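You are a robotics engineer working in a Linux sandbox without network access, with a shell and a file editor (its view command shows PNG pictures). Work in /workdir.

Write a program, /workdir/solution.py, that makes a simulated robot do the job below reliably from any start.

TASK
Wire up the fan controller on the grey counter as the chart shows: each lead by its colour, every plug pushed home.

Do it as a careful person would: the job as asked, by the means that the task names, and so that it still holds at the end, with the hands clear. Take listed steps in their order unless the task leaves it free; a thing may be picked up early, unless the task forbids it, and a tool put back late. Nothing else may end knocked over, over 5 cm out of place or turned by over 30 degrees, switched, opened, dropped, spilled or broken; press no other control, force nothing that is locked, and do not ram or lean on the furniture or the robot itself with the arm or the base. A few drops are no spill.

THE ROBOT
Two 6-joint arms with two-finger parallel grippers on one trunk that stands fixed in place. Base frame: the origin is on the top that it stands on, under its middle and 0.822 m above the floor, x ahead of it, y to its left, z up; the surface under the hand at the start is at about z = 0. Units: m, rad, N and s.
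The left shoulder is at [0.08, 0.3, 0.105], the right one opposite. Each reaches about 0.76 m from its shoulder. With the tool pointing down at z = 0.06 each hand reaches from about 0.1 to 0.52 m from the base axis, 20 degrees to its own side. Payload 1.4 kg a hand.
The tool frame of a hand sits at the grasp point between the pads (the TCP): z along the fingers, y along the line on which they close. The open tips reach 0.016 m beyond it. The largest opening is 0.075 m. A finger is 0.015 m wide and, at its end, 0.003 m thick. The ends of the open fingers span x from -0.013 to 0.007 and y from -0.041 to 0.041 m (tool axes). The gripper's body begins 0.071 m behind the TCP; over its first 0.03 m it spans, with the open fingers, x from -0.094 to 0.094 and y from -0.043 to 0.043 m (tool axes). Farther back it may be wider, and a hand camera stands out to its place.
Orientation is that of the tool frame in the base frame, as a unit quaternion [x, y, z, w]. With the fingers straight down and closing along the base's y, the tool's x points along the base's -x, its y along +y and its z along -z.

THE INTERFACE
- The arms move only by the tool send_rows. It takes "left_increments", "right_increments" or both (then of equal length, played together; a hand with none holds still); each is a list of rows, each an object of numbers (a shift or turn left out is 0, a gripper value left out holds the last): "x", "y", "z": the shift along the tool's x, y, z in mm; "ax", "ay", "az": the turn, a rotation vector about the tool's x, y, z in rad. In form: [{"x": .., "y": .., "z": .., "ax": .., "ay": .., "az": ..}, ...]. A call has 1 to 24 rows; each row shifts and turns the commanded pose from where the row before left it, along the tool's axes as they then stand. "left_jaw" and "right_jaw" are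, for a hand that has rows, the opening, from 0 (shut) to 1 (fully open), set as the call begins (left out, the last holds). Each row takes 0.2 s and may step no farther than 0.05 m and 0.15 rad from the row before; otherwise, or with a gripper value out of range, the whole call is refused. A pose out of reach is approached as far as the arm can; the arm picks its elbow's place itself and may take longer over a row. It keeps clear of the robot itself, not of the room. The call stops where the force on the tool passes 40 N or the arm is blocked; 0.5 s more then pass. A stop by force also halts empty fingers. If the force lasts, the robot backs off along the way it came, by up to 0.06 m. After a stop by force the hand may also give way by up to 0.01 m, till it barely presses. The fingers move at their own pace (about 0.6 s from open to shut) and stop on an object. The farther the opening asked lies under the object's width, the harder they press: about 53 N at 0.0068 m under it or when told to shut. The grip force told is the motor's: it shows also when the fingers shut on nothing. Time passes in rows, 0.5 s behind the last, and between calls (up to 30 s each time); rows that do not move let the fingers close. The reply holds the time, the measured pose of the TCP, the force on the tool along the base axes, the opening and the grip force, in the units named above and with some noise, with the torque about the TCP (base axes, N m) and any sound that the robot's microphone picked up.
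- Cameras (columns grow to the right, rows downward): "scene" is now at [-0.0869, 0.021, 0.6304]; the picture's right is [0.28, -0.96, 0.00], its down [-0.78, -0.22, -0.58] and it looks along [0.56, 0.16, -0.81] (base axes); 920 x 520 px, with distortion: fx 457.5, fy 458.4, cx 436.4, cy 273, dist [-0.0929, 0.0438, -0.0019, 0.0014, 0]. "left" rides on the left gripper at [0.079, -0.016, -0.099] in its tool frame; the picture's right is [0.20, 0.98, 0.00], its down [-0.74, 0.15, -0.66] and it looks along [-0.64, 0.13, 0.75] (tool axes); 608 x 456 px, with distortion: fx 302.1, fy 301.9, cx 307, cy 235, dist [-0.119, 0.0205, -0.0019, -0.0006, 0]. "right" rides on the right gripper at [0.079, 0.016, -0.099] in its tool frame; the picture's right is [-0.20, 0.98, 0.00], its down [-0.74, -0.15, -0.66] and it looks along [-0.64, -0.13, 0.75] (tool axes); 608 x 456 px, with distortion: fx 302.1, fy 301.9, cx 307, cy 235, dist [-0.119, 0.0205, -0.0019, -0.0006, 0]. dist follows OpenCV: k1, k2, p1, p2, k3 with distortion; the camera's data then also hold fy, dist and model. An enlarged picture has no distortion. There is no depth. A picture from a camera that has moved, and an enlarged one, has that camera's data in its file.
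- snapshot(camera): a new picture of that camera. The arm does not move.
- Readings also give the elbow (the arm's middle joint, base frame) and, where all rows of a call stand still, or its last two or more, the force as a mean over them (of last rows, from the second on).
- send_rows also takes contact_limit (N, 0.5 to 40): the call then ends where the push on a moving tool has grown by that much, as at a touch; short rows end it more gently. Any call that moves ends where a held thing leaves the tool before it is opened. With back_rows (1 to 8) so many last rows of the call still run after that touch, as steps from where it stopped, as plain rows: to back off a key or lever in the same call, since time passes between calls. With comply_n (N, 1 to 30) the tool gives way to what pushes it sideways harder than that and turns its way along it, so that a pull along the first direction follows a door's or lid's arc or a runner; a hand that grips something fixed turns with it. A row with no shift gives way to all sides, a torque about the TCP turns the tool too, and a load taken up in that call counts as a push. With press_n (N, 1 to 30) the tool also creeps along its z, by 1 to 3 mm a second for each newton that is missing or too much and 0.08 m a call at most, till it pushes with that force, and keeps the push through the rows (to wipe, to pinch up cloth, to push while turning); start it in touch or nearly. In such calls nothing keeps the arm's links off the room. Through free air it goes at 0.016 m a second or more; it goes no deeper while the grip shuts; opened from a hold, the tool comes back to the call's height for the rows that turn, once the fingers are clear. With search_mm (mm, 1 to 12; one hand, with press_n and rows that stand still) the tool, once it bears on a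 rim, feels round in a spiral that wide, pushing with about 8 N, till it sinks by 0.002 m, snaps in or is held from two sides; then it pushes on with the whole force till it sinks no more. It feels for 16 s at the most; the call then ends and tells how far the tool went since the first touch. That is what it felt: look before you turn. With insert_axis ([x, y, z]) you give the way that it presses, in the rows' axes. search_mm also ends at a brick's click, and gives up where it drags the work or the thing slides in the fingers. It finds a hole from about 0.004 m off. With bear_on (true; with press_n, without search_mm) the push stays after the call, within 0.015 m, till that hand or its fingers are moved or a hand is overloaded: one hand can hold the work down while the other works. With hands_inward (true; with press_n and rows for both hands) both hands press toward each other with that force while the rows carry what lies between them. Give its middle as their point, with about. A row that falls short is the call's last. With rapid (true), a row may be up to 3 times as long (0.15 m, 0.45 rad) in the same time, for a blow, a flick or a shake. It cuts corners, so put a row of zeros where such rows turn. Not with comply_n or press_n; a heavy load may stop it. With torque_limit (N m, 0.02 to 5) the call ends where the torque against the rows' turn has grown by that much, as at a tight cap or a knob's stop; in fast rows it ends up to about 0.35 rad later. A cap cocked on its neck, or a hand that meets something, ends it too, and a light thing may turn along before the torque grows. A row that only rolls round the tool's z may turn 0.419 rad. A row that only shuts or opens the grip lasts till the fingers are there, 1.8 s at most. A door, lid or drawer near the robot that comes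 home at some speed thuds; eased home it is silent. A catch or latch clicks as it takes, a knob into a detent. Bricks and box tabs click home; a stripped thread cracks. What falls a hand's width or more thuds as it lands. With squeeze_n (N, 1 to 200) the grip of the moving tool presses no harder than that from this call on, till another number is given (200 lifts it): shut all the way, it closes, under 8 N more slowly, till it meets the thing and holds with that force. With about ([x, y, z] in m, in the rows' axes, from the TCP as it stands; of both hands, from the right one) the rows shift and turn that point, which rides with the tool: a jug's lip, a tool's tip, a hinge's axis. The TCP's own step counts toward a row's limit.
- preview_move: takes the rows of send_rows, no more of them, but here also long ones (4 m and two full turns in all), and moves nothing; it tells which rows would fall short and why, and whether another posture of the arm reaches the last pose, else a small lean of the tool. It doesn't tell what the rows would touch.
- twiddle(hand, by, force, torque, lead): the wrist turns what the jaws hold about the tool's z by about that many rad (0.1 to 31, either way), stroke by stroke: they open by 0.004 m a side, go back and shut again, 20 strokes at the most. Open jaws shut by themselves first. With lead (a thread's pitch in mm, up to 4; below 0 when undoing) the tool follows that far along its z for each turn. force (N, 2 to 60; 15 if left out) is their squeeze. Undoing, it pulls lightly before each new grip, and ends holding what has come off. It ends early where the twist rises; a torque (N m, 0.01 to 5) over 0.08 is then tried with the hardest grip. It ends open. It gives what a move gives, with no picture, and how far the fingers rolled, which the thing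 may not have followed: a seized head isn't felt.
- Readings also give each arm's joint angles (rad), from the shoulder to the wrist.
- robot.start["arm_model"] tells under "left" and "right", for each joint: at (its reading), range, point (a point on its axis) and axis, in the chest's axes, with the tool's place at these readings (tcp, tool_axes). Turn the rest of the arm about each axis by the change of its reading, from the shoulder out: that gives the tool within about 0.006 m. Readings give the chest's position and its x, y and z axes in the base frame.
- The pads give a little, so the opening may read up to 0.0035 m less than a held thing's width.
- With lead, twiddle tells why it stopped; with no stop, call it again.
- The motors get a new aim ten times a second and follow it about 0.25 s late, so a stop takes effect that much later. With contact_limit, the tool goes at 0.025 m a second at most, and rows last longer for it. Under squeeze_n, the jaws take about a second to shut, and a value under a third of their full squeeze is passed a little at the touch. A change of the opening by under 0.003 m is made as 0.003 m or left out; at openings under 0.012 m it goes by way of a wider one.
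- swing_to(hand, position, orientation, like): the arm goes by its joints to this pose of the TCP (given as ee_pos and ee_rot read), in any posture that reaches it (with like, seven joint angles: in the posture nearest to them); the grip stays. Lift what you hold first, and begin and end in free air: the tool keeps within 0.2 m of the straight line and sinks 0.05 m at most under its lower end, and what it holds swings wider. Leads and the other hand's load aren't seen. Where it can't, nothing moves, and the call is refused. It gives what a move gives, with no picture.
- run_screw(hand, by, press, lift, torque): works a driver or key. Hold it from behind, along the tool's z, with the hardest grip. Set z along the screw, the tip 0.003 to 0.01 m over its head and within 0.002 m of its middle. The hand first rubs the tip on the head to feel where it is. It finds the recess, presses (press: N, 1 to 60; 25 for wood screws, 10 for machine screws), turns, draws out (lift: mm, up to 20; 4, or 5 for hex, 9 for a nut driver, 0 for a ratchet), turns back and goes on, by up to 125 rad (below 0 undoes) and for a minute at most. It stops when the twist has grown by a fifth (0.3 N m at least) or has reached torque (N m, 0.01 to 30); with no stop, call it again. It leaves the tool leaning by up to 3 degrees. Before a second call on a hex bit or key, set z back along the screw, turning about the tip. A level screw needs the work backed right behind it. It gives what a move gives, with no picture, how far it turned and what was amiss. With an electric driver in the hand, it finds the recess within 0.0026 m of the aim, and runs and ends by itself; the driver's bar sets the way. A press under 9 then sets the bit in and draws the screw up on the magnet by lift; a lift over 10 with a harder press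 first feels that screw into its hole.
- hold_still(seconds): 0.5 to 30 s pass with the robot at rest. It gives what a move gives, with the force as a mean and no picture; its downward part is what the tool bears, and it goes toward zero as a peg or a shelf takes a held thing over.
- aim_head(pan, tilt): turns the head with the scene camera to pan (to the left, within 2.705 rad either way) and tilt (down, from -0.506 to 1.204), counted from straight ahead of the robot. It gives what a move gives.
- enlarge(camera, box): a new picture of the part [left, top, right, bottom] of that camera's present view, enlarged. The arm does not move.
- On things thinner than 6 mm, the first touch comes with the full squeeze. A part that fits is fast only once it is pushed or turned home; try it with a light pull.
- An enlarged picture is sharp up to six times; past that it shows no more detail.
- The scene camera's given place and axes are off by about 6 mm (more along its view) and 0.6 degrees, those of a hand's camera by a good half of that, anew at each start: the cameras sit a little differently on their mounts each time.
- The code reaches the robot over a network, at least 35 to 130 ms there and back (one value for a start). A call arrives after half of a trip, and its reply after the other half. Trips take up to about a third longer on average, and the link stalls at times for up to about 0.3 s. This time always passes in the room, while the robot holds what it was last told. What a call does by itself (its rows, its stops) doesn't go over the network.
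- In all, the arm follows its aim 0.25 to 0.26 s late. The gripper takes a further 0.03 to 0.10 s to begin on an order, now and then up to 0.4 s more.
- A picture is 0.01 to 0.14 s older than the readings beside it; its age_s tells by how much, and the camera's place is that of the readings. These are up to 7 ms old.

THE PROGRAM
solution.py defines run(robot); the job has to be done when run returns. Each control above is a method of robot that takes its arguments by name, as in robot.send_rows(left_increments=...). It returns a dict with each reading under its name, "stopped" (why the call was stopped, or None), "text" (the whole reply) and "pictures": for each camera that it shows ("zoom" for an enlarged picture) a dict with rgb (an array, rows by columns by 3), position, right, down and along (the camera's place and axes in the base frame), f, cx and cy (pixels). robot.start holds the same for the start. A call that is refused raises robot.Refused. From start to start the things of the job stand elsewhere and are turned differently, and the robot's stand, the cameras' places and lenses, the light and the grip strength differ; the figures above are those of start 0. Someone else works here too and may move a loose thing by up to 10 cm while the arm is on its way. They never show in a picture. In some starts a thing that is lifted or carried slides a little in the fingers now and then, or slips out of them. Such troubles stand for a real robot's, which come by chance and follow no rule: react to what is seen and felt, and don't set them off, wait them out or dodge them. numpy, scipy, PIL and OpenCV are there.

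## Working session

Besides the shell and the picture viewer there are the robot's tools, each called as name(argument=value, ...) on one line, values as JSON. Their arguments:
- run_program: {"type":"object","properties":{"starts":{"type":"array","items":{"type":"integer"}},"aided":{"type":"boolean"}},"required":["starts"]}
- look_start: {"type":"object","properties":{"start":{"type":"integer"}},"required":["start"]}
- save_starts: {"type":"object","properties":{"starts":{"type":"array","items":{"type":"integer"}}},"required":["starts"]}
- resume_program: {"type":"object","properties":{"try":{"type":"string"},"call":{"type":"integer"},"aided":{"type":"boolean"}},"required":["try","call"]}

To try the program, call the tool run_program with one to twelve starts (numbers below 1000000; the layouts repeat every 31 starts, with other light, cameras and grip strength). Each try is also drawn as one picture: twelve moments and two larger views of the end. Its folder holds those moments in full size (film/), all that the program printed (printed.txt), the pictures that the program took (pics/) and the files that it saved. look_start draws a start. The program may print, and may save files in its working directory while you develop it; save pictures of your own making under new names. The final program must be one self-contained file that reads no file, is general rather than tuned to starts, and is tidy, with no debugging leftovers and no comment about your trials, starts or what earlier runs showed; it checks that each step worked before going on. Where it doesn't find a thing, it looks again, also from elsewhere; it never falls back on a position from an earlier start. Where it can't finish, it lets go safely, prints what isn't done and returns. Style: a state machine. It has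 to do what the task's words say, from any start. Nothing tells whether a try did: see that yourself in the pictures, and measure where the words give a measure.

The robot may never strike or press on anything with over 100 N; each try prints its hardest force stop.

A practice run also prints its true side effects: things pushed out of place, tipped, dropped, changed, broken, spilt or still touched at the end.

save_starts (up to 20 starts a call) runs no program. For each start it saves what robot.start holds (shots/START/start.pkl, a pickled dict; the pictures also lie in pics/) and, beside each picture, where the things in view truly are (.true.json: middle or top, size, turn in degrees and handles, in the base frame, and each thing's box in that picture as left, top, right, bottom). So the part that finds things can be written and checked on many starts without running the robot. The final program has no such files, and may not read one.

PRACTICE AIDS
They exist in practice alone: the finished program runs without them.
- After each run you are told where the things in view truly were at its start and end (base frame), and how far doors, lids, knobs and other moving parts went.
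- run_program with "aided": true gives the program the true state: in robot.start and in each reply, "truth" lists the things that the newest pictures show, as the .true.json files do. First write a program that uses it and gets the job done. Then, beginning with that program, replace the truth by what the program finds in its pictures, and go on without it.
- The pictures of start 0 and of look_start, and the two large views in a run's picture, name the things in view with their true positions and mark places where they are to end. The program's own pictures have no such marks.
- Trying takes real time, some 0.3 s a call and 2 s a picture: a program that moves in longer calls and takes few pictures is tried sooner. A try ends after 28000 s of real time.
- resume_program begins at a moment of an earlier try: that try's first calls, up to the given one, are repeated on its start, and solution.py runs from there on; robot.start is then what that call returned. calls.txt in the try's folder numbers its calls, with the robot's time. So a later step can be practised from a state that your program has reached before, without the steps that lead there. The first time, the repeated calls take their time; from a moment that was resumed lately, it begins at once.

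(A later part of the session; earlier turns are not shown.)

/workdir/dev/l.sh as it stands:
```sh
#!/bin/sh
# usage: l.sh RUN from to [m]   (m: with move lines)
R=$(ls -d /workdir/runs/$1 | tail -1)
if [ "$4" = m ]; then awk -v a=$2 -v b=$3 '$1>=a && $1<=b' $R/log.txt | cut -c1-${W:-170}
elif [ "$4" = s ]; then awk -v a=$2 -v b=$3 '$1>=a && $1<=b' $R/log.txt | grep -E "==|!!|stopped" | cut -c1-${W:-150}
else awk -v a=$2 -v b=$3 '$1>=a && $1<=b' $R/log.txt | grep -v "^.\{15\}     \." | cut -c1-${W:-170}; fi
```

View /workdir/view/m0.png

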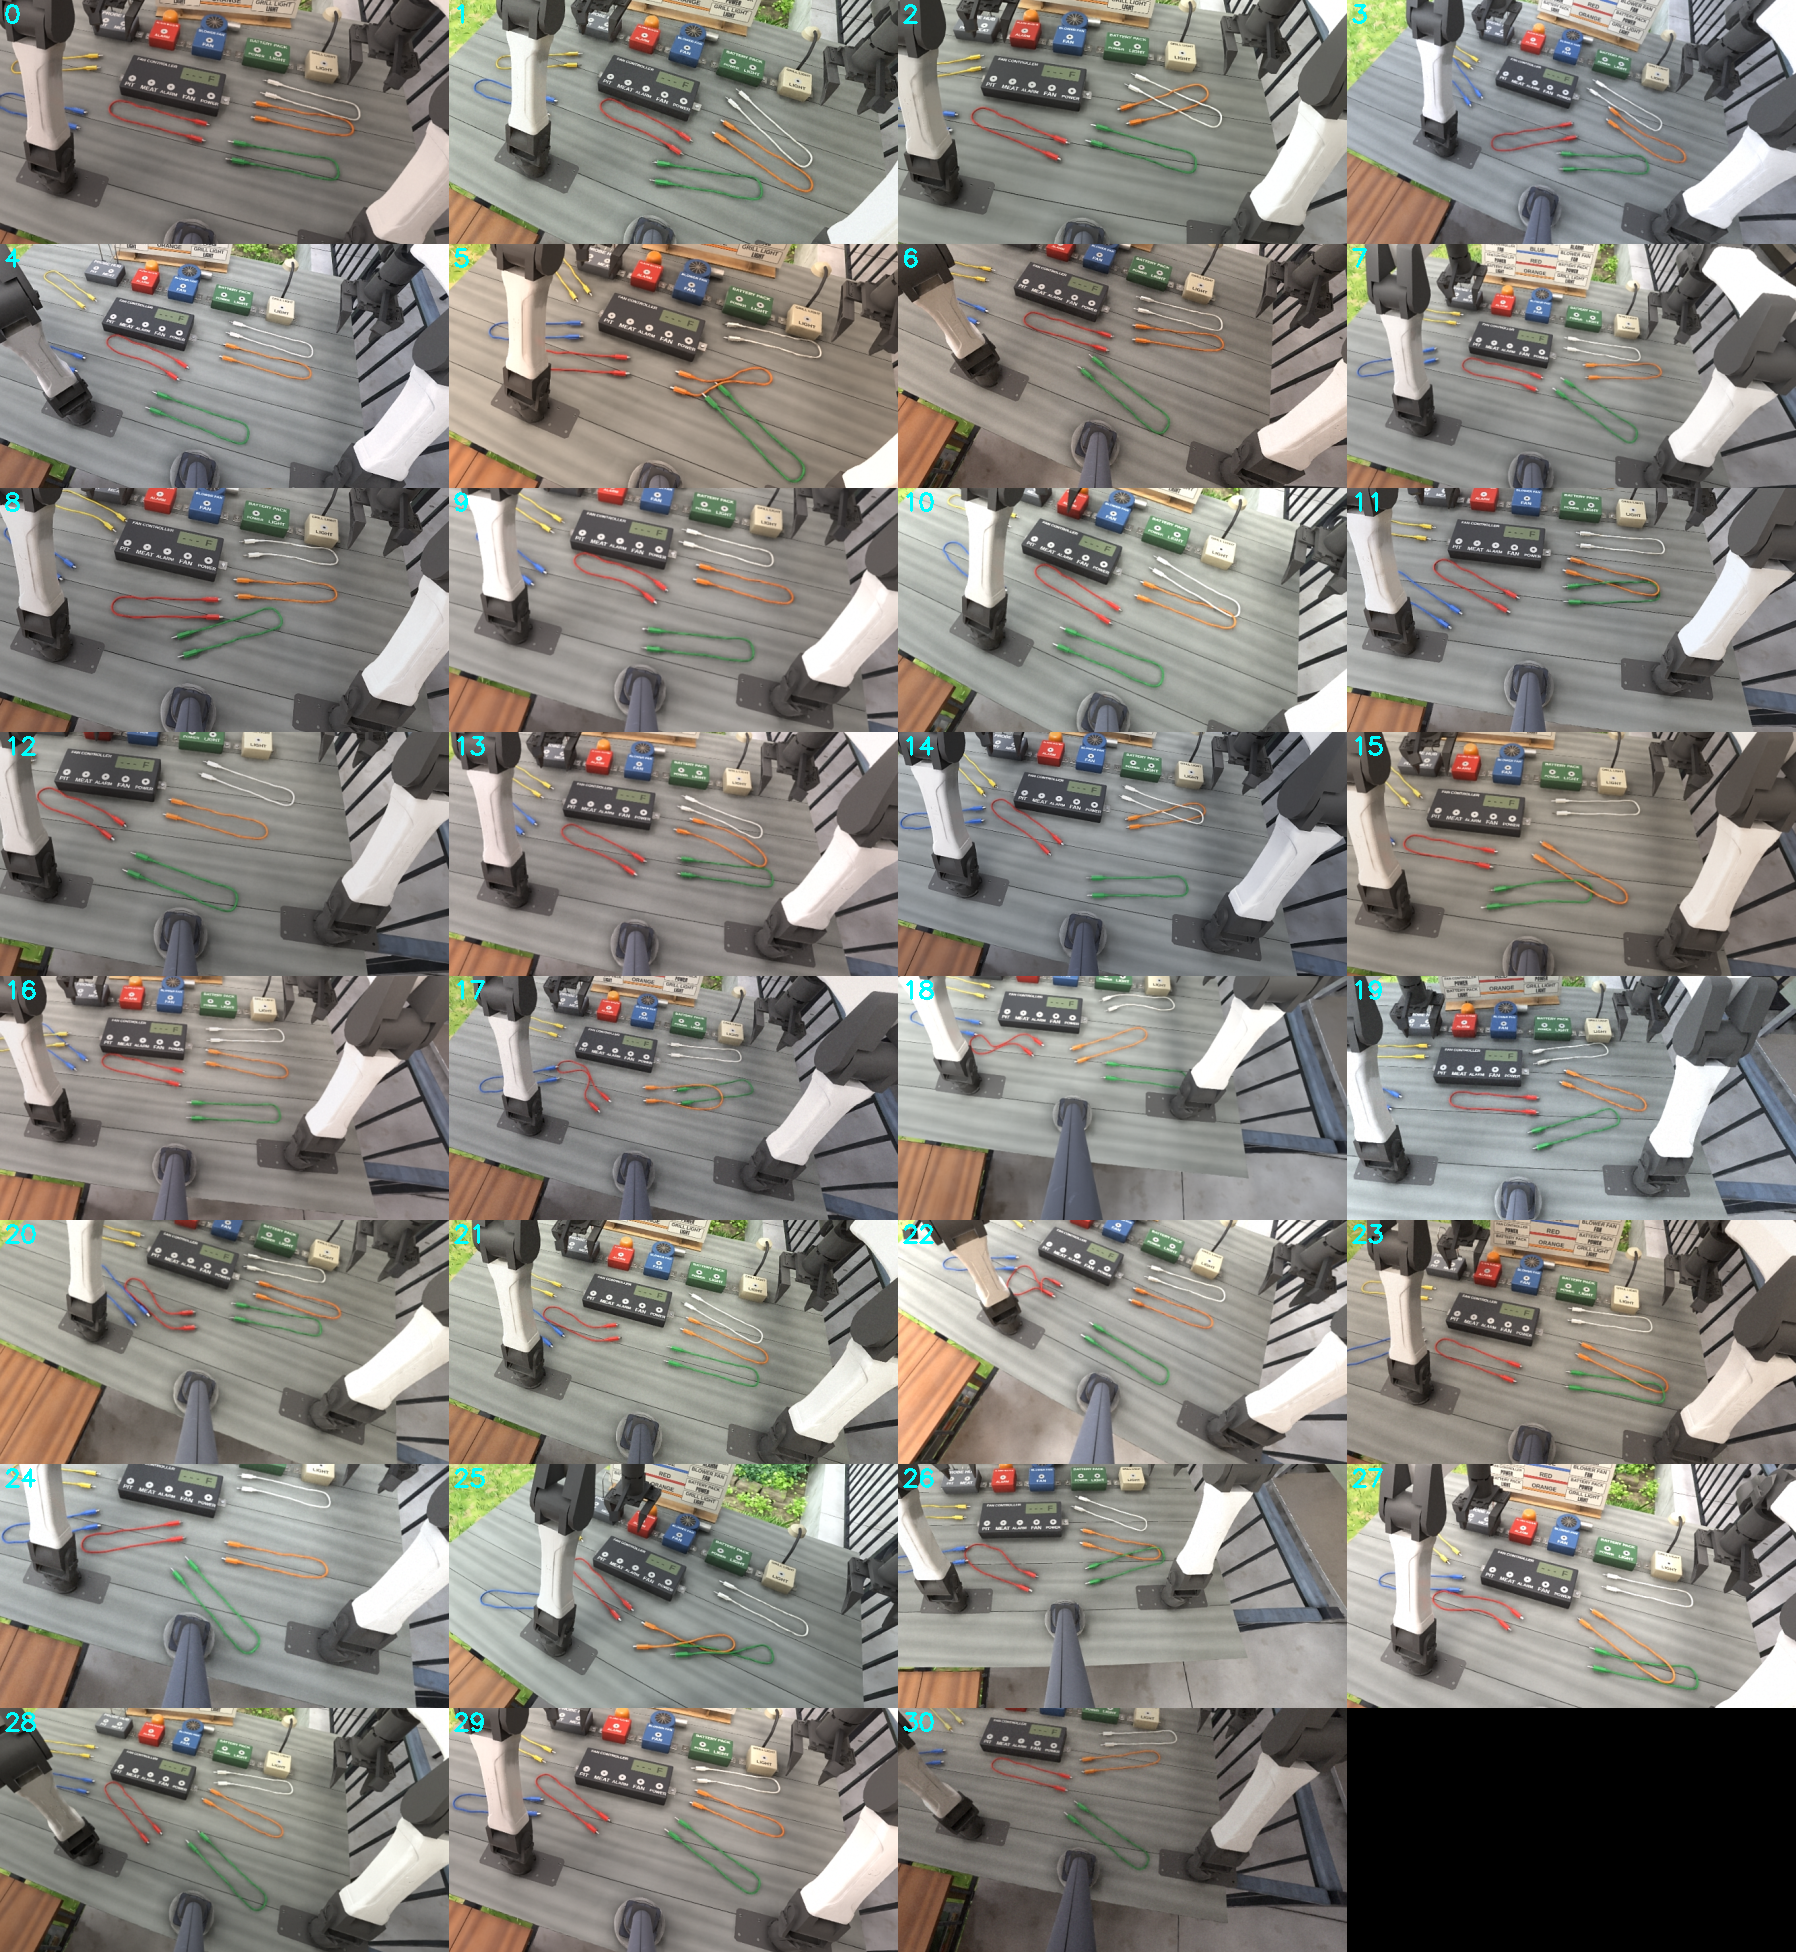

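```bash
cd /workdir && cat dev/parts/30_arm.py dev/parts/10_kin.py
```

```text
# --------------------------------------------------------------------------- the arms

def enlarge(robot, camera, box):
    reply = robot.enlarge(camera=camera, box=[int(round(edge)) for edge in box])
    return View.of(reply["pictures"]["zoom"])


def mosaic(robot, camera, low, high):
    """The part of a camera's view between two corners, taken in four enlargements."""
    size = (high - low) * 0.51
    return stitch([enlarge(robot, camera, [*corner, *(corner + size)]) for corner in product(*zip(low, high - size))])


class Arm:
    """One arm: its readings, the pose that it was last told, and its hand camera."""

    def __init__(self, robot, hand):
        self.robot, self.hand = robot, hand
        self.heard = ""
        self.read(robot.start)
        self.told = self.place, self.axes
        picture = robot.start["pictures"][hand]
        lens = View.of(picture)
        self.lens = View(lens.rgb, (lens.origin - self.place) @ self.axes, lens.axes @ self.axes, lens.focal, lens.centre)
        self.grey = None
        self.offsets = []  # places as the scene camera gave them, and how far off this hand found them
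        self.parked = False

    def read(self, reply):
        hand, side = self.hand, SIDE[self.hand]
        self.place = np.array(reply[hand + "_ee_pos"], float)
        self.axes = Rotation.from_quat(reply[hand + "_ee_rot"]).as_matrix()
        self.force = np.array(reply[hand + "_wrist_force"], float)
        self.opening = reply[hand + "_gripper_width"]
        angles = reply[hand + "_joint angles"]
        self.joints = np.array([-side * angles[0], angles[1], angles[3], angles[4],
                                -side * (angles[5] - np.pi / 2), -side * angles[6]])
        self.stopped = reply.get("stopped")
        self.heard += "".join(line for line in reply.get("text", "").splitlines() if line.startswith("heard"))

    @property
    def posture(self):
        """The joint angles that the arm was last told."""
        joints = inverse(self.hand, *self.told, -0.5)
        return self.joints if joints is None else joints

    def play(self, poses, step, rest=0, opening=None, **options):
        """Leads the tool along straight lines through poses; False if it was stopped or fell short."""
        if opening is not None:
            options[self.hand + "_jaw"] = opening / FULL_OPENING
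        path = [self.told]
        for place, axes in poses:
            start, start_axes = path[-1]
            turn = Rotation.from_matrix(start_axes.T @ axes).as_rotvec()
            count = int(np.ceil(max(norm(place - start) / step, norm(turn) / 0.14)))
            path += [(start + (place - start) * part, start_axes @ Rotation.from_rotvec(turn * part).as_matrix())
                     for part in np.arange(1, count + 1) / max(count, 1)]
        path += path[-1:] * rest
        return all(self.send(path[first:first + 25], options) for first in range(0, len(path) - 1, 24))

    def send(self, path, options):
        rows = [dict(zip(("x", "y", "z", "ax", "ay", "az"), map(float, [
            *(end[0] - start[0]) @ start[1] * 1000, *Rotation.from_matrix(start[1].T @ end[1]).as_rotvec()])))
                for start, end in zip(path, path[1:])]
        reply = self.robot.send_rows(**{self.hand + "_increments": rows}, **options)
        self.read(reply)
        self.told, self.parked = path[-1], False
        if "out of reach" in reply["text"]:
            self.told = self.place, self.axes
            return False
        if self.stopped:
            named = re.search(r"stopped in row (\d+)", reply["text"])
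            row = max(int(named[1]), 1) if named else len(rows)
            (start, _), (end, axes) = path[row - 1:row + 1]
            line = unit(end - start)
            self.told = end + line * (line @ (self.place - end)), axes
        return not self.stopped

    def shift(self, offset, turn=np.eye(3), step=0.02, **options):
        """Shifts and turns the told pose (base axes)."""
        return self.play([(self.told[0] + offset, turn @ self.told[1])], step, **options)

    def rise(self, height, step=0.01):
        """Lifts the tool; the hand swings outward where the wrist could not follow otherwise."""
        return self.follow([at_height(self.hand, self.posture, self.told[0][2] + height)], step)

    def where(self, point):
        """Where the readings put a point of the tool."""
        return self.place + self.axes @ point

    def steer(self, point, goal, turn=np.eye(3), step=0.004):
        """Takes a point of the tool from where the readings put it to a goal."""
        return self.shift(goal - self.place - turn @ self.axes @ point, turn, step, rest=1)

    def lower(self, place):
        """Lowers the tool toward a place in short steps; False if it comes to bear on something."""
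        resting, way = self.force[2], place - self.place
        count = int(np.ceil(norm(way) / 0.004))
        for _ in range(count):
            if not self.shift(way / count) or self.force[2] - resting > TOUCH_FORCE:
                return False
        return True

    def grip(self, opening, **options):
        self.play([], 1, rest=4, opening=opening, **options)

    def follow(self, postures, step=0.03, **options):
        """Goes through postures along straight lines of the joints."""
        poses = []
        for start, end in zip([self.posture, *postures], postures):
            for count in range(1, 200):
                leg = [forward(self.hand, start + (end - start) * part / count) for part in range(count + 1)]
                if all(norm(a[0] - b[0]) < step and np.trace(a[1].T @ b[1]) > 1 + 2 * np.cos(0.13)
                       for a, b in zip(leg, leg[1:])):
                    break
            poses += leg[1:]
        return self.play(poses, step, **options)

    def solve(self, place, axes):
        joints = inverse(self.hand, place, axes, -0.05)
        if joints is None:
            raise Setback("the place is out of reach")
        return joints

    def settle(self, offset, turn=np.eye(3)):
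        """Shifts and turns the tool finely: each joint arrives as if the hand sank, so that it always lags alike."""
        place, axes = self.told[0] + offset, turn @ self.told[1]
        joints = self.solve(place, axes)
        rising = self.solve(place + 0.006 * UP, axes) - joints
        run_up = np.where(rising < -1e-6, -1, 1) * np.maximum(abs(rising), 2.5 * JOINT_LAG)
        return self.follow([joints + run_up, joints], step=0.004, rest=2)

    def bear(self, place, axes, point, force):
        """Goes toward a pose with the soft wrist braced for a downward push of a point of the tool."""
        joints = self.solve(place, axes)
        joints[3:] -= force * jacobian(self.hand, joints, point)[2, 3:] / WRIST_STIFFNESS
        return self.follow([joints], step=0.003, rest=1)

    def own_place(self, place):
        """Where this arm's readings will put a place that the scene camera gave."""
        weights = [1 / (0.05 ** 2 + norm(place - seen) ** 2) for seen, _ in self.offsets]
        return place + sum(weight * offset for weight, (_, offset) in zip(weights, self.offsets)) / (5 + sum(weights))

    def holds_plug(self):
        return 0.0075 < self.opening < 0.0135

    def look(self, point, width):
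        """An enlargement round a point (tool frame), that many of the camera's pixels wide; a view in the tool frame."""
        size = np.array(self.lens.rgb.shape[1::-1], float)
        half = size * min(width / size[0], 1) / 2
        middle = np.clip(self.lens.project(point), half, size - half)
        view = enlarge(self.robot, self.hand, [*(middle - half), *(middle + half)])
        return View(view.rgb, self.lens.origin, self.lens.axes, view.focal, view.centre)

    def in_base(self, view, axes):
        return View(view.rgb, self.place + axes @ view.origin, view.axes @ axes.T, view.focal, view.centre)

    def look_at(self, point, width):
        return self.in_base(self.look((point - self.place) @ self.axes, width), self.axes)

    def look_round(self):
        """All that the hand camera sees, in the base frame."""
        view = mosaic(self.robot, self.hand, np.zeros(2), np.array(self.lens.rgb.shape[1::-1]))
        return self.in_base(View(view.rgb, self.lens.origin, self.lens.axes, view.focal, view.centre), self.axes)

    def calibrate(self):
        """Finds the hand camera's true place and the counter's colour in it, over three backgrounds."""
        side, views, greys = SIDE[self.hand], [], []
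        for x, y in ((0.30, 0.28), (0.27, 0.26), (0.24, 0.24), (0.27, 0.20), (0.30, 0.16)):
            place, axes = np.array([x, y * side, 0.13]), tool_axes(-side * 1.9, 0.15)
            self.follow([self.solve(place, axes)], opening=FULL_OPENING)
            views.append(self.look(PINCH, 270))
            greys.append(np.median(views[-1].rgb[:150].reshape(-1, 3), axis=0))
            if len(views) >= 2:
                origin, score = fit_hand_camera(views)
                if score > 0.55:
                    self.lens.origin = origin
                    break
        self.grey = np.median(greys, axis=0)


class Stroke:
    """A straight push of a pin's tip, down from where the arm stands, in steps of two millimetres."""

    def __init__(self, arm, tip, gap):
        self.arm, self.tip, self.travel = arm, tip, gap - 0.001
        (self.start, self.axes), self.resting = arm.told, arm.force[2]
        self.force, self.touched, arm.heard = 0, False, ""

    @property
    def snapped(self):
        return "snap" in self.arm.heard

    def advance(self, steps, limit):
        """Goes on by that many steps at most; True if the force has reached its limit. A snap lowers the limit."""
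        for _ in range(steps):
            self.travel += 0.002
            self.arm.bear(self.start - self.travel * UP, self.axes, self.tip, (self.force + 3) * self.touched)
            self.force = self.arm.force[2] - self.resting
            self.touched |= self.force > TOUCH_FORCE
            if self.arm.stopped or self.force > min(limit, HOME_FORCE if self.snapped else limit):
                return True
        return False

    def ease(self):
        """Takes the load off and leaves the pin where it is."""
        for _ in range(4):
            self.travel -= max(0.0005 * self.force, 0.001)
            self.arm.bear(self.start - self.travel * UP, self.axes, self.tip, 0)
            self.force = self.arm.force[2] - self.resting
            if self.force < 1.5:
                break


# --------------------------------------------------------------------------- kinematics

def about(axis, angle):
    """Rotation about the x (0), y (1) or z (2) axis."""
    i, j = (axis + 1) % 3, (axis + 2) % 3
    matrix = np.eye(3)
    matrix[i, i] = matrix[j, j] = np.cos(angle)
    matrix[j, i], matrix[i, j] = np.sin(angle), -np.sin(angle)
    return matrix


def turn_between(start, end):
    """The shortest rotation that takes one direction to another."""
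    axis = np.cross(start, end)
    return Rotation.from_rotvec(unit(axis) * np.arctan2(norm(axis), start @ end)).as_matrix()


def tool_axes(heading, tilt):
    """Fingers down with the camera's side toward heading; a positive tilt raises the camera."""
    return about(2, heading) @ about(1, -tilt) @ about(0, np.pi)


def shoulder(hand):
    return np.array([0.06, 0.3 * SIDE[hand], 0.105])


def forward(hand, joints):
    swing, lift, elbow, pitch, yaw, roll = joints
    reach = sum(length * np.array([np.sin(angle), 0, np.cos(angle)]) for length, angle in (
        (UPPER_ARM, lift), (FOREARM, lift + elbow - FOREARM_BEND), (WRIST, lift + elbow + pitch)))
    axes = about(2, swing) @ about(1, lift + elbow + pitch) @ about(0, yaw) @ about(2, roll)
    return shoulder(hand) + about(2, swing) @ (reach + [0.02, 0, 0]) + axes @ HAND, axes


def inverse(hand, place, axes, spare=0.0):
    """Joint angles for a tool pose, or None unless every joint has that much to spare."""
    wrist = place - axes @ HAND - shoulder(hand)
    swing = bearing(wrist)
    local = about(2, -swing) @ axes
    pitch = np.arctan2(local[0, 2], local[2, 2]) % (2 * np.pi)
    out, up = norm(wrist[:2]) - 0.02 - WRIST * np.sin(pitch), wrist[2] - WRIST * np.cos(pitch)
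    cosine = (out ** 2 + up ** 2 - UPPER_ARM ** 2 - FOREARM ** 2) / (2 * UPPER_ARM * FOREARM)
    if abs(cosine) > 1 or norm(wrist[:2]) < 0.07:
        return None
    bend = np.arccos(cosine)
    lift = np.arctan2(out, up) - np.arctan2(FOREARM * np.sin(bend), UPPER_ARM + FOREARM * cosine)
    joints = np.array([swing, lift, bend + FOREARM_BEND, pitch - lift - bend - FOREARM_BEND,
                       np.arcsin(np.clip(-local[1, 2], -1, 1)), np.arctan2(local[1, 0], local[1, 1])])
    return joints if np.all((joints > JOINT_LOW + spare) & (joints < JOINT_HIGH - spare)) else None


def jacobian(hand, joints, point):
    """How a point of the tool moves with each joint."""
    places = np.array([place + axes @ point for place, axes in (
        forward(hand, joints + 1e-5 * step) for step in np.eye(7, 6))])
    return (places[:6] - places[6]).T / 1e-5


def moved(hand, joints, place):
    """The same arm with its tool at this place, or None; the hand swings outward no more than it must."""
    yaw, roll = np.clip(joints, JOINT_LOW + 0.06, JOINT_HIGH - 0.06)[4:]
    wrist, out = about(0, yaw) @ about(2, roll), (place - shoulder(hand))[:2]
    swing = bearing(out) - np.arcsin(np.clip((wrist @ HAND)[1] / norm(out), -1, 1))
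    postures = (inverse(hand, place, about(2, swing) @ about(1, slant) @ wrist, 0.05)
                for slant in joints[1:4].sum() - np.arange(0, 1.6, 0.04))
    return next((posture for posture in postures if posture is not None), None)


def at_height(hand, joints, height):
    """The same arm with its tool straight above or below, as near to that height as it gets."""
    x, y, z = forward(hand, joints)[0]
    postures = (moved(hand, joints, np.array([x, y, level])) for level in np.linspace(height, z, 8))
    return next((posture for posture in postures if posture is not None), joints)


def steps_through(postures, count):
    """Postures at even steps along the straight lines of the joints through these ones."""
    return [start + (end - start) * part / count for start, end in zip(postures, postures[1:])
            for part in range(count)] + [postures[-1]]


def link_points(hand, joints):
    """Points along the upper arm and the forearm."""
    place, axes = forward(hand, joints)
    elbow = shoulder(hand) + about(2, joints[0]) @ [0.02 + UPPER_ARM * np.sin(joints[1]), 0, UPPER_ARM * np.cos(joints[1])]
    return np.array(steps_through([shoulder(hand), elbow, place - axes @ HAND], 12))


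def hand_balls(place, axes, opening):
    """Centres and radii of balls that fill the hand."""
    finger = FINGER_BALLS + [0, opening / 2, 0, 0]
    balls = np.vstack([finger, finger * [1, -1, 1, 1], HAND_BALLS])
    return place + balls[:, :3] @ axes.T, balls[:, 3]


def block_distance(points, blocks):
    """Distance of each point from the nearest block."""
    low = np.column_stack([blocks[:, 0], blocks[:, 2], -np.ones(len(blocks))])
    outside = np.maximum(low - points[..., None, :], points[..., None, :] - blocks[:, [1, 3, 4]])
    return (norm(np.maximum(outside, 0), axis=-1) + np.minimum(outside.max(axis=-1), 0)).min(axis=-1)
```

```bash
cd /workdir && cat dev/m.sh; sh dev/m.sh 066_start149 150 183 | cut -c1-260; grep -n "other arm\|meet" runs/066_start*/log.txt | cut -c1-260 | head -20
```

```text
#!/bin/sh
W=170 sh /workdir/dev/l.sh $1 $2 $3 m | sed -E 's/^ *([0-9]+) +[0-9]+ +[0-9]+ +/\1 /; s/\[.stops so far[^N]*N.,?\]?//; s/ +/ /g; s/\. send_ //; s/\[ /[/g; s/squeeze_n/sq/; s/left_|right_//; s/ w 1[01]\.[0-9] *$//; s/out of reach, approached as far as the arm can//' | cut -c1-${W:-120}
150 r 4 p [429.3 134.7 63.5] F [-0.2 -1. -0.1]
150 lead [17. -3.3]
151 r 5 p [424.8 132. 63.9] F [0.3 -1.4 -1.1]
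151 lead [21.3 -3.7]
152 r 4 p [420.2 131.6 67. ] F [0.6 -2.8 -1.2]
152 lead [23.8 -4.7]
153 r 3 p [419.2 130.4 66.6] F [2.8 -2. -2.2]
153 lead [26.8 -4. ]
154 r 3 p [418.1 130.2 68.5] F [3.2 -1. -1.3]
154 lead [29.9 -4.5]
155 r 4 {'sq': 200, 'jaw': 0.0} p [418.3 131.2 68.9] F [4.4 -1.2 -1.7]
156 r 1 p [420.3 132.3 70. ] F [3.9 -0.5 -0.1] w 10.1 ["right hand : row 1 (row 1: the arm can't 
157 r 4 p [401.7 120. 89.7] F [1.3 1.5 -0.2]
158 held 1.06 [21.4 3.2 0.1] [45.8 -0.6 28.7]
158 == stand red controller POWER right
159 r 14 p [506.7 -102.8 106.2] F [0.5 0.4 -0.6] w 10.1 ['right hand : row 14 (row 14: joint 4 
159 !! Setback the arm was stopped on its way
159 == recover red controller POWER right
160 r 4 {'sq': 200, 'jaw': 0.0} p [505.7 -103.1 105.1] F [0.7 0.4 -1.2]
161 r 9 p [506.6 -100.8 139.1] F [-0.4 0.4 -1.6] w 10.1 ['right hand : row 9 (row 9: joint 4 at 
161 == lay_down red controller POWER right
162 r 16 p [403.5 -108.7 72.1] F [-0.3 -0.6 1. ]
163 r 1 p [406.2 -107.4 67.9] F [0. 0.2 -0.2]
164 r 1 p [407.6 -107.1 63.1] F [-0.7 -2. -0.4]
165 r 1 p [408.7 -106.2 60.4] F [-0.9 -1.1 -0.3]
166 r 1 p [411. -105.4 56.7] F [-0.4 -0.7 -0.3]
167 r 1 p [412.3 -104.8 53.9] F [-0.9 -0.3 1.5]
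168 r 1 p [415. -105.9 50.3] F [-1.3 -1.7 -0.5]
169 r 1 p [416.3 -105.2 47.6] F [-1.3 -0.8 0.1]
170 r 1 p [418.5 -103.5 44.7] F [-1.1 -0.5 -0.2]
171 r 1 p [419.7 -102.9 41.5] F [-0.7 -0.4 0.2]
172 r 1 p [420.7 -102.8 37.9] F [0. -1.2 0.3]
173 r 1 p [423.2 -102. 34.1] F [-1.4 -0.7 -0.3]
174 r 1 p [423.9 -101.7 31. ] F [-1.4 -1.9 -0.4]
175 r 1 p [425.8 -101. 27.8] F [-2.6 -1.5 0.2]
176 r 1 p [427.3 -100.2 23.9] F [-2. -2. 0.3]
177 r 4 {'jaw': 0.267} p [429.5 -98.9 24.1] F [-1.8 -0.7 0.2] w 20.2 
178 r 6 p [433.6 -98.4 68.5] F [-0.2 0.6 -0.8] w 20.2 
178 == survey red controller POWER right
179 r 24 p [409.5 -375.5 261. ] F [2.2 0.8 0.9] w 20.2 ['right hand : row 14 (row 14: joint 4 at 
183 plugs red [(0.89, [420, -142, 6], -98, 0), (0.87, [173, 104, 7], 158, 0)]
183 == pick red controller POWER right at [420. -142. 6.] cost 0.94 tilt 2 roll 0 flip 0 
runs/066_start135/log.txt:1664:1346 1775 2119      . send_ l 24  p [ 207.1 -143.1  109.2] F [ 2.   5.1 -0.5] w 10.7 ['left hand out of reach, approached as far as the arm can: row 23 (row 23: the arm would meet the other arm; short by 0.022 m and 0.105 rad)']
runs/066_start135/log.txt:1670:1349 1779 2124      . send_ l 24  p [ 205.5 -155.4  165. ] F [ 0.5 -0.5 -1.2] w 20.7 ['left hand out of reach, approached as far as the arm can: row 1 (row 1: the arm would meet the other arm; short by 0.008 m and 0.017 rad)']
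runs/066_start135/log.txt:1673:1354 1782 2128      . send_ l 24  p [ 205.6 -155.9  165.9] F [-0.1 -0.6 -0.2] w 20.7 ['left hand out of reach, approached as far as the arm can: row 1 (row 1: the arm would meet the other arm; short by 0.04 m and 0.087 rad)']
runs/066_start135/log.txt:1674:1355 1783 2129      . send_ r 15  p [ 212.5 -493.6  249.8] F [0.6 0.  0.8] w 20.7 ['right hand out of reach, approached as far as the arm can: row 1 (row 1: the arm would meet the other arm; short by 0.023 m and 0.0 rad)']
runs/066_start135/log.txt:1678:1357 1785 2130      . send_ r 5  p [ 212.5 -493.6  249.7] F [0.4 0.  1.6] w 20.7 ['right hand out of reach, approached as far as the arm can: row 1 (row 1: the arm would meet the other arm; short by 0.008 m and 0.017 rad)']
runs/066_start135/log.txt:1680:1358 1786 2130      . send_ l 24  p [ 205.6 -156.   166.3] F [ 0.1  0.2 -1.1] w 20.7 ['left hand out of reach, approached as far as the arm can: row 1 (row 1: the arm would meet the other arm; short by 0.037 m and 0.087 rad)']
runs/066_start135/log.txt:1684:1364 1790 2136      . send_ l 24  p [ 205.4 -156.   166.7] F [-0.1 -1.2 -0.7] w 20.7 ['left hand out of reach, approached as far as the arm can: row 1 (row 1: the arm would meet the other arm; short by 0.034 m and 0.087 rad)']
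runs/066_start135/log.txt:1685:1365 1791 2136      . send_ r 15  p [ 215.  -495.4  249.8] F [ 0.6 -1.6  1.9] w 20.7 ['right hand out of reach, approached as far as the arm can: row 1 (row 1: the arm would meet the other arm; short by 0.024 m and 0.0 rad)']
runs/066_start135/log.txt:1691:1368 1795 2138      . send_ l 24  p [ 205.2 -157.9  169.7] F [ 1.   2.1 -1. ] w 20.7 ['left hand out of reach, approached as far as the arm can: row 1 (row 1: the arm would meet the other arm; short by 0.037 m and 0.07 rad)']
runs/066_start135/log.txt:1692:1369 1796 2138      . send_ r 2  p [ 215.8 -496.1  284.5] F [ 0.8 -0.8  0.5] w 20.7 ['right hand out of reach, approached as far as the arm can: row 2 (row 2: the arm would meet the other arm; short by 0.033 m and 0.07 rad)']
runs/066_start135/log.txt:1695:1374 1799 2144      . send_ l 24  p [ 205.6 -158.5  171. ] F [ 1.   1.6 -0.8] w 20.7 ['left hand out of reach, approached as far as the arm can: row 1 (row 1: the arm would meet the other arm; short by 0.036 m and 0.087 rad)']
runs/066_start135/log.txt:1696:1375 1800 2144      . send_ r 17  p [ 215.4 -495.4  283.8] F [-0.4 -1.1  1. ] w 20.7 ['right hand out of reach, approached as far as the arm can: row 1 (row 1: the arm would meet the other arm; short by 0.019 m and 0.0 rad)']
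runs/066_start135/log.txt:1700:1377 1802 2145      . send_ r 5  p [ 215.4 -495.4  283.8] F [-0.2 -1.4  0.3] w 20.7 ['right hand out of reach, approached as far as the arm can: row 1 (row 1: the arm would meet the other arm; short by 0.008 m and 0.035 rad)']
runs/066_start135/log.txt:1702:1378 1803 2145      . send_ l 24  p [ 205.5 -158.5  171. ] F [-0.7  0.9 -0.4] w 20.7 ['left hand out of reach, approached as far as the arm can: row 1 (row 1: the arm would meet the other arm; short by 0.033 m and 0.087 rad)']
runs/066_start135/log.txt:1703:1379 1804 2145      . send_ r 2  p [ 214.8 -494.7  281.8] F [ 1.  -0.3  1.6] w 20.7 ['right hand out of reach, approached as far as the arm can: row 2 (row 2: the arm would meet the other arm; short by 0.032 m and 0.07 rad)']
runs/066_start135/log.txt:1706:1384 1807 2151      . send_ l 24  p [ 205.5 -158.6  171.1] F [0.7 0.6 0.5] w 20.7 ['left hand out of reach, approached as far as the arm can: row 1 (row 1: the arm would meet the other arm; short by 0.034 m and 0.087 rad)']
runs/066_start135/log.txt:1707:1385 1808 2151      . send_ r 16  p [ 214.8 -494.8  281.7] F [ 0.7 -1.   0.7] w 20.7 ['right hand out of reach, approached as far as the arm can: row 1 (row 1: the arm would meet the other arm; short by 0.024 m and 0.0 rad)']
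runs/066_start135/log.txt:1711:1387 1810 2152      . send_ r 5  p [ 214.8 -494.8  281.7] F [-0.7 -0.2  0.7] w 20.7 ['right hand out of reach, approached as far as the arm can: row 1 (row 1: the arm would meet the other arm; short by 0.008 m and 0.035 rad)']
runs/066_start135/log.txt:1713:1388 1811 2152      . send_ l 24  p [ 205.5 -158.6  171.1] F [ 0.4  1.7 -0.2] w 20.7 ['left hand out of reach, approached as far as the arm can: row 1 (row 1: the arm would meet the other arm; short by 0.034 m and 0.087 rad)']
runs/066_start135/log.txt:1717:1394 1816 2159      . send_ l 24  p [ 205.8 -157.4  173. ] F [-0.6 -2.2  0.7] w 20.7 ['left hand out of reach, approached as far as the arm can: row 1 (row 1: the arm would meet the other arm; short by 0.027 m and 0.07 rad)']
```

```bash
cd /workdir && grep -h "out of reach" runs/06[4-6]_start*/log.txt | grep -v "other arm" | cut -c1-330 | sed 's/out of reach, approached as far as the arm can//' | head -30; grep -n "^ *159 \|^ *156 \|^ *157 " runs/066_start149/log.txt | cut -c1-400; sed -n '1655,1666p' runs/066_start135/log.txt | cut -c1-250; cat dev/dbg.py | head -120
```

```text
 678  965  971      . send_ l 24  p [204.6 -47.6 249.5] F [-0.4  0.3 -1.2] w 19.8 ['left hand : row 5 (row 5: joint 4 at its end (1 is at the shoulder); short by 0.01 m and 0.017 rad)']
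  24   59   91      . send_ r 7 {'contact_limit': 15, 'right_jaw': 0.267} p [427.7  17.2  47.8] F [-2.4 -1.1 -0.7] w 20.5 ['right hand : row 4 (row 4: joint 4 at its end (1 is at the shoulder); short by 0.012 m and 0.0 rad)']
  27   63   95      . send_ r 24  p [432.2  19.2 132.6] F [-1.7 -1.  -1.1] w 20.5 ['right hand : row 2 (row 2: joint 4 at its end (1 is at the shoulder); short by 0.031 m and 0.07 rad)']
  61  102  133      . send_ r 24  p [339.1 -98.2 252.5] F [1.2 1.3 1.4] w 20.1 ['right hand : row 9 (row 9: joint 4 at its end (1 is at the shoulder); short by 0.011 m and 0.035 rad)']
 293  471  517      . send_ l 14 {'contact_limit': 15, 'left_jaw': 0.267} p [342.8  92.7  99.9] F [-1.3  1.8 -1.7] w 20.5 ['left hand : row 2 (row 2: joint 4 at its end (1 is at the shoulder); short by 0.001 m and 0.052 rad)']
  24   60   84      . send_ r 9 {'contact_limit': 15, 'right_jaw': 0.267} p [429.1 -20.2  59.6] F [-2.2 -1.2 -0.8] w 19.9 ['right hand : row 5 (row 5: joint 4 at its end (1 is at the shoulder); short by 0.01 m and 0.0 rad)']
 554  739  748 !! Setback the socket is out of reach with this grip
 907 1278 1336      . send_ l 5 {'contact_limit': 15, 'left_jaw': 0.267} p [404.7 -31.5  58.3] F [-2.   2.4  0. ] w 20.0 ['left hand : row 2 (row 2: joint 4 at its end (1 is at the shoulder); short by 0.009 m and 0.052 rad)']
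1544 2036 2357      . send_ l 24 {'contact_limit': 15, 'left_jaw': 0.267} p [327.8 122.1 105.4] F [-2.3  1.6 -0.6] w 20.1 ['left hand : row 6 (row 6: joint 4 at its end (1 is at the shoulder); short by 0.002 m and 0.122 rad)']
1929 2595 2784      . send_ l 24  p [313.2 124.  130.5] F [ 0.8 -0.8 -0.6] w 20.1 ['left hand : row 1 (row 1: joint 4 at its end (1 is at the shoulder); short by 0.041 m and 0.087 rad)']
 482  696  816      . send_ l 22 {'left_jaw': 0.267} p [ 171.  -126.    80.7] F [-0.9  3.3 -1.1] w 20.2 ['left hand : row 22 (row 22: joint 4 at its end (1 is at the shoulder); short by 0.008 m and 0.035 rad)']
 156  251  284      . send_ r 1  p [420.3 132.3  70. ] F [ 3.9 -0.5 -0.1] w 10.1 ["right hand : row 1 (row 1: the arm can't take that pose from this posture; short by 0.01 m and 0.0 rad)"]
 159  256  293      . send_ r 14  p [ 506.7 -102.8  106.2] F [ 0.5  0.4 -0.6] w 10.1 ['right hand : row 14 (row 14: joint 4 at its end (1 is at the shoulder); short by 0.005 m and 0.0 rad)']
 161  260  299      . send_ r 9  p [ 506.6 -100.8  139.1] F [-0.4  0.4 -1.6] w 10.1 ['right hand : row 9 (row 9: joint 4 at its end (1 is at the shoulder); short by 0.007 m and 0.0 rad)']
 179  283  322      . send_ r 24  p [ 409.5 -375.5  261. ] F [2.2 0.8 0.9] w 20.2 ['right hand : row 14 (row 14: joint 4 at its end (1 is at the shoulder); short by 0.008 m and 0.052 rad)']
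1378 1906 2079      . send_ l 24 {'contact_limit': 15, 'left_jaw': 0.267} p [353.5 363.5  96.8] F [-1.5  0.   0.1] w 20.0 ['left hand : row 17 (row 17: joint 6 at its end (1 is at the shoulder); short by 0.001 m and 0.122 rad)']
164: 156  251  284      . send_ r 1  p [420.3 132.3  70. ] F [ 3.9 -0.5 -0.1] w 10.1 ["right hand out of reach, approached as far as the arm can: row 1 (row 1: the arm can't take that pose from this posture; short by 0.01 m and 0.0 rad)"]
165: 157  252  286      . send_ r 4  p [401.7 120.   89.7] F [ 1.3  1.5 -0.2] w 10.1 
168: 159  256  293      . send_ r 14  p [ 506.7 -102.8  106.2] F [ 0.5  0.4 -0.6] w 10.1 ['right hand out of reach, approached as far as the arm can: row 14 (row 14: joint 4 at its end (1 is at the shoulder); short by 0.005 m and 0.0 rad)']
169: 159  256  293 !! Setback the arm was stopped on its way
170: 159  256  293 == recover red controller POWER right
1338 1758 2098      . send_ l 1  p [387.7 337.6  32.4] F [ 0.1 -0.8  0.8] w 19.7 
1339 1759 2098      . send_ l 1  p [388.5 337.4  29.2] F [-0.5 -0.4  0.7] w 19.7 
1340 1760 2098      . send_ l 1  p [389.5 336.9  24.9] F [-0.1 -0.8  1.2] w 19.7 
1341 1761 2098      . send_ l 1  p [389.6 336.8  21.4] F [-0.5  0.1  0.3] w 19.7 
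1342 1761 2099   seen (1.04, [389, 332, 12], 95, 0) rise -24 moved [-0.7  0.6 -0.1]
1343 1762 2100      . send_ l 4 {'squeeze_n': 200, 'left_jaw': 0.0} p [390. 337.  21.] F [0.2 0.5 1.2] w 10.7 
1344 1764 2101      . send_ l 5  p [391.  337.5  56.6] F [ 0.9  0.4 -0.5] w 10.5 
1344 1764 2101 == lay_down orange battery LIGHT left
1345 1770 2110      . send_ l 24  p [213.2 240.2 106.2] F [-1.2  0.9 -0.3] w 10.5 
1346 1775 2119      . send_ l 24  p [ 207.1 -143.1  109.2] F [ 2.   5.1 -0.5] w 10.7 ['left hand out of reach, approached as far as the arm can: row 23 (row 23: the arm would meet the other arm; short by 0.022 m and 0.105 rad)']
1346 1775 2119 !! Setback the arm was stopped on its way
1346 1775 2119 == recover orange battery LIGHT left
"""dev-only tracing: wraps sol's functions, writes log.txt and overlay jpgs into the run folder."""
import time; T0=time.time()
import sys,os,pickle,functools,traceback; sys.path.insert(0,'/workdir/dev')
import numpy as np, cv2, sol
from sol import *
np.set_printoptions(precision=1,suppress=True,linewidth=200)
class G: n=0; calls=0; t=0; job=None; log=None; truth=None; state=''; shots=True; stop=None
def L(*a): print('%4d %4.0f %4.0f'%(G.calls,G.t,time.time()-T0),*a,file=G.log,flush=True)
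def mm(v): return np.round(np.asarray(v)*1000,1)
def bgr(V): return np.ascontiguousarray(np.clip(V.rgb,0,255)[:,:,::-1].astype(np.uint8))
def save(im,tag):
    G.n+=1; os.makedirs('dbg',exist_ok=True); cv2.imwrite('dbg/%04d_%s.jpg'%(G.calls,tag),im,[1,88])
def ln(im,a,b,c=(255,0,255)): cv2.line(im,tuple((a*16).astype(int)),tuple((b*16).astype(int)),c,1,cv2.LINE_AA,4)
class Proxy:
    def __init__(s,r): s._r=r; s.start=r.start; s.Refused=r.Refused
    def __getattr__(s,k):
        f=getattr(s._r,k)
        def g(**a):
            rep=f(**a); G.calls+=1; G.t=rep.get('time',G.t)
            if 'truth' in rep: G.truth=rep['truth']
            if k in('send_rows','swing_to'):
                h=a.get('hand') or ('left' if 'left_increments' in a else 'right')
                ex=[l[:150] for l in rep['text'].split('\n') if not l.startswith(('stops so far','left_','right_','chest','head pan','time','left joints','right joints'))]
                o={x:(round(v,3) if isinstance(v,float) else v) for x,v in a.items() if not x.endswith('ments') and x not in('hand','position','orientation','like')}
                L('     .',k[:5],h[0],len(a.get(h+'_increments',[])),o or '','p',mm(rep[h+'_ee_pos']),'F',np.array(rep[h+'_wrist_force']),'w',mm(rep[h+'_gripper_width']),ex or '')
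            return rep
        return g
def hook(obj,name,after):
    f=getattr(obj,name)
    @functools.wraps(f)
    def g(*a,**k):
        r=f(*a,**k); after(r,*a,**k); return r
    setattr(obj,name,g)
def desc(p): return (round(float(p.score),2),mm(p.centre).round().astype(int).tolist(),int(np.degrees(p.heading)),int(np.degrees(p.dip)))
def arrow(im,view,p):
    u=view.project([p.centre-p.axis*BODY/2,p.centre+p.axis*BODY/2]).astype(int); cv2.arrowedLine(im,tuple(u[0]),tuple(u[1]),(255,0,255),1,tipLength=0.2); cv2.putText(im,'%.2f'%p.score,tuple(u[1]+[15,0]),0,0.6,(255,0,255),2)
def a_loose(r,c,colour,view,*a,**k):
    im=bgr(view)
    for p in r[:4]: arrow(im,view,p)
    L('  plugs',colour,[desc(p) for p in r[:3]]); save(im,'scene')
def a_fit(r,view,mask,colour,*a,**k):
    if G.state in('survey','search','clear_away'): return
    dump('loose',view,a,r); p=Plug(*r); im=bgr(view); arrow(im,view,p); L('  seen',desc(p),'rise %d'%np.degrees(np.arcsin(r[1][2])),'moved',mm(r[0]-a[0])); save(im,'find')
def dump(tag,view,*a):
    os.makedirs('fits',exist_ok=True); pickle.dump((cv2.imencode('.jpg',bgr(view),[1,96])[1],view.origin,view.axes,view.focal,view.centre,G.job.arm.grey,G.job.colour,a),open('fits/%04d_%s.pkl'%(G.calls,tag),'wb'))
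def a_held(r,view,mask,colour,*a,**k):
    dump('held',view,a,r); p,s=r[:2]; im=bgr(view); fr,ax=held_pose(p[None])
    A,B=[c[0] for c in ridge_points(view,*held_pose(p[None]),p[5:],(0,BODY))]
    for a,b in [*zip(A,B),*zip(A,A[1:]),*zip(B,B[1:])]: ln(im,a,b)
    cv2.circle(im,tuple(view.project(fr[0]+ax[0]*PIN_LENGTH[colour]).astype(int)),2,(0,255,0),-1)
    L('  held %.2f'%s,mm(p[:3]),np.degrees([*p[3:5],wrap(6*p[5])/6])); G.im=im; G.imcall=G.calls; save(im,'held')
def a_ring(r,view,guess,*a,**k):
    dump('ring',view,(guess,*a[:2]),r); c,n,s=r[:3]; im=G.im if G.imcall==G.calls else bgr(view); j=G.job
    for u in view.project(ring_points(c[None],n[None,:2]/n[2],a[0]))[0]: cv2.circle(im,tuple((u*16).astype(int)),14,(0,0,255),-1,cv2.LINE_AA,4)
    R=turn_between(n,UP); L('  ring %.2f'%s,'moved',mm(R@(c-j.arm.place)+j.arm.place-guess),'to_hole',mm(R@(c-j.arm.place-j.axes@j.held.tip)),'plug',np.degrees(-(R@j.axes@j.held.axis)[:2])); save(im,'held')
def a_sock(r,j,*a,**k):
    if G.state in('enter','push','confirm'): L('  sunk',mm(j.sunk),'F %.1f'%j.stroke.force,'travel',mm(j.stroke.travel),'snap'*j.stroke.snapped)
hook(Job,'sight_socket',a_sock)
def a_cable(r,view,mask,middle,reach):
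    if G.state!='tug': return
    im=bgr(view)
    for c,a in r: ln(im,*view.project([c-0.005*a,c+0.005*a]))
    cv2.circle(im,tuple(view.project(middle).astype(int)),5,(0,255,0),1); L('  cable',[mm(c-middle).round().tolist()[:2] for c,a in r[:4]]); save(im,'find')
hook(sol,'find_cable',a_cable)
def a_steer(r,arm,point,*a,**k):
    if G.state=='swing': L('  lead',mm((arm.told[0]+arm.told[1]@point-arm.where(point))@np.column_stack([G.job.fixture[1],UP])))
hook(Arm,'steer',a_steer)
def a_cal(r,views): L('  camera',mm(r[0]),round(r[1],2))
def a_panel(r,view): L('  panel',mm(r[0]),np.degrees(r[1]).round(1),round(r[2],2))
hook(Counter,'loose_plugs',a_loose); hook(sol,'fit_loose_plug',a_fit); hook(sol,'fit_held_plug',a_held); hook(sol,'fit_ring',a_ring); hook(sol,'fit_hand_camera',a_cal); hook(sol,'fit_panel',a_panel)
class Stop(Exception): pass
def state(name):
    f=getattr(Job,name)
    @functools.wraps(f)
    def g(s):
        G.job=s; G.state=name
        if s.counter.origin is not None:
            snap(s,name)
            if G.stop and G.stop(s,name): raise Stop()
        L('==',name,s.colour,s.socket,s.arm.hand if s.arm else '',*(['at',mm(s.plan.plug.centre).round(),'cost %.2f tilt %d roll %d flip %d'%(s.plan.cost,np.degrees(s.plan.grip.tilt),np.degrees(s.plan.grip.roll),s.plan.grip.flipped),(mm(s.plan.rest.centre),int(np.degrees(s.plan.rest.heading))) if s.plan.rest else ''] if name in('pick','tug') else []))
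        try: r=f(s)
        except Exception as e:
            L('!!',type(e).__name__,e); raise
        finally:
            if G.shots and name in G.shots: save(bgr(View.of(s.robot.snapshot(camera='scene')['pictures']['scene'])),'after_'+name)
        return r
    setattr(Job,name,g)
for n in 'prepare survey pick lay_down carry back_off stand swing aim enter withdraw push release recover finish tug inspect nudge reseat search clear_away confirm sweep'.split():
    if hasattr(Job,n): state(n)
def snap(s,name):
    os.makedirs('st',exist_ok=True); c=s.counter
    if getattr(G,'viewid',None)!=id(c.view) and c.view is not None:
        G.viewid=id(c.view); G.viewfile=os.path.abspath('st/view%d.pkl'%G.calls); v=c.view
        pickle.dump(((cv2.imencode('.jpg',bgr(v),[1,95])[1],v.origin,v.axes,v.focal,v.centre),{k:(np.packbits(v),v.shape) for k,v in c.fixed_colours.items()}),open(G.viewfile,'wb'))
    def lite(v): return View(np.zeros(v.rgb.shape[:2]+(0,),np.uint8),v.origin,v.axes,v.focal,v.centre) if isinstance(v,View) else v
    pickle.dump(dict(calls=G.calls,state=name,hand=s.arm.hand if s.arm else None,view=getattr(G,'viewfile',None),arms={h:{k:lite(v) for k,v in vars(a).items() if k!='robot'} for h,a in s.arms.items()},
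        counter={k:lite(v) for k,v in vars(c).items() if k not in('robot','view','maps','fixed_colours')},
        job={k:v for k,v in vars(s).items() if k not in('arms','robot','counter','arm','stroke') and not callable(v)},stroke=s.stroke and {k:v for k,v in vars(s.stroke).items() if k!='arm'}),open('st/%d.pkl'%G.calls,'wb'))
def load_job(robot,resume=None,shots=(),stop=None):
    G.log=open('log.txt','w'); G.shots=shots; G.stop=stop; job=Job.__new__(Job); robot=Proxy(robot)
    if resume:
        run,n=resume; import glob; d=pickle.load(open(glob.glob('/workdir/runs/%s/st/%d.pkl'%(run,n))[0],'rb')); G.calls=d['calls']
        robot.start=dict(robot.start); robot.start['pictures']=pickle.load(open('/workdir/shots/0/start.pkl','rb'))['pictures']
    job.__init__(robot); G.job=job
    if resume:
        for h,a in job.arms.items(): vars(a).update(d['arms'][h])
        vars(job.counter).update(d['counter']); vars(job).update(d['job']); job.arm=job.arms.get(d.get('hand'))
        if d.get('stroke'): job.stroke=Stroke.__new__(Stroke); vars(job.stroke).update(d['stroke'],arm=job.arm)
        if d.get('view'):
            (j,*cam),fixed=pickle.load(open(d['view'],'rb')); job.counter.view=View(cv2.imdecode(j,1)[:,:,::-1].astype(np.float32),*cam)
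        else: fixed=d.get('fixed',{})
        job.counter.fixed_colours={k:np.unpackbits(v)[:s[0]*s[1]].reshape(s)>0 for k,(v,s) in fixed.items()}
        job.prepare=getattr(job,d.get('state','survey')); job.planner=job.plans
    return job
def main(robot,shots=(),stop=None,resume=None):
    job=load_job(robot,resume,shots,stop)
    try: job.run()
    except Stop: print('dev stop')
    except Exception: L(traceback.format_exc()); print(traceback.format_exc()[-150:])
    print('calls',G.calls,'time',G.t)
```

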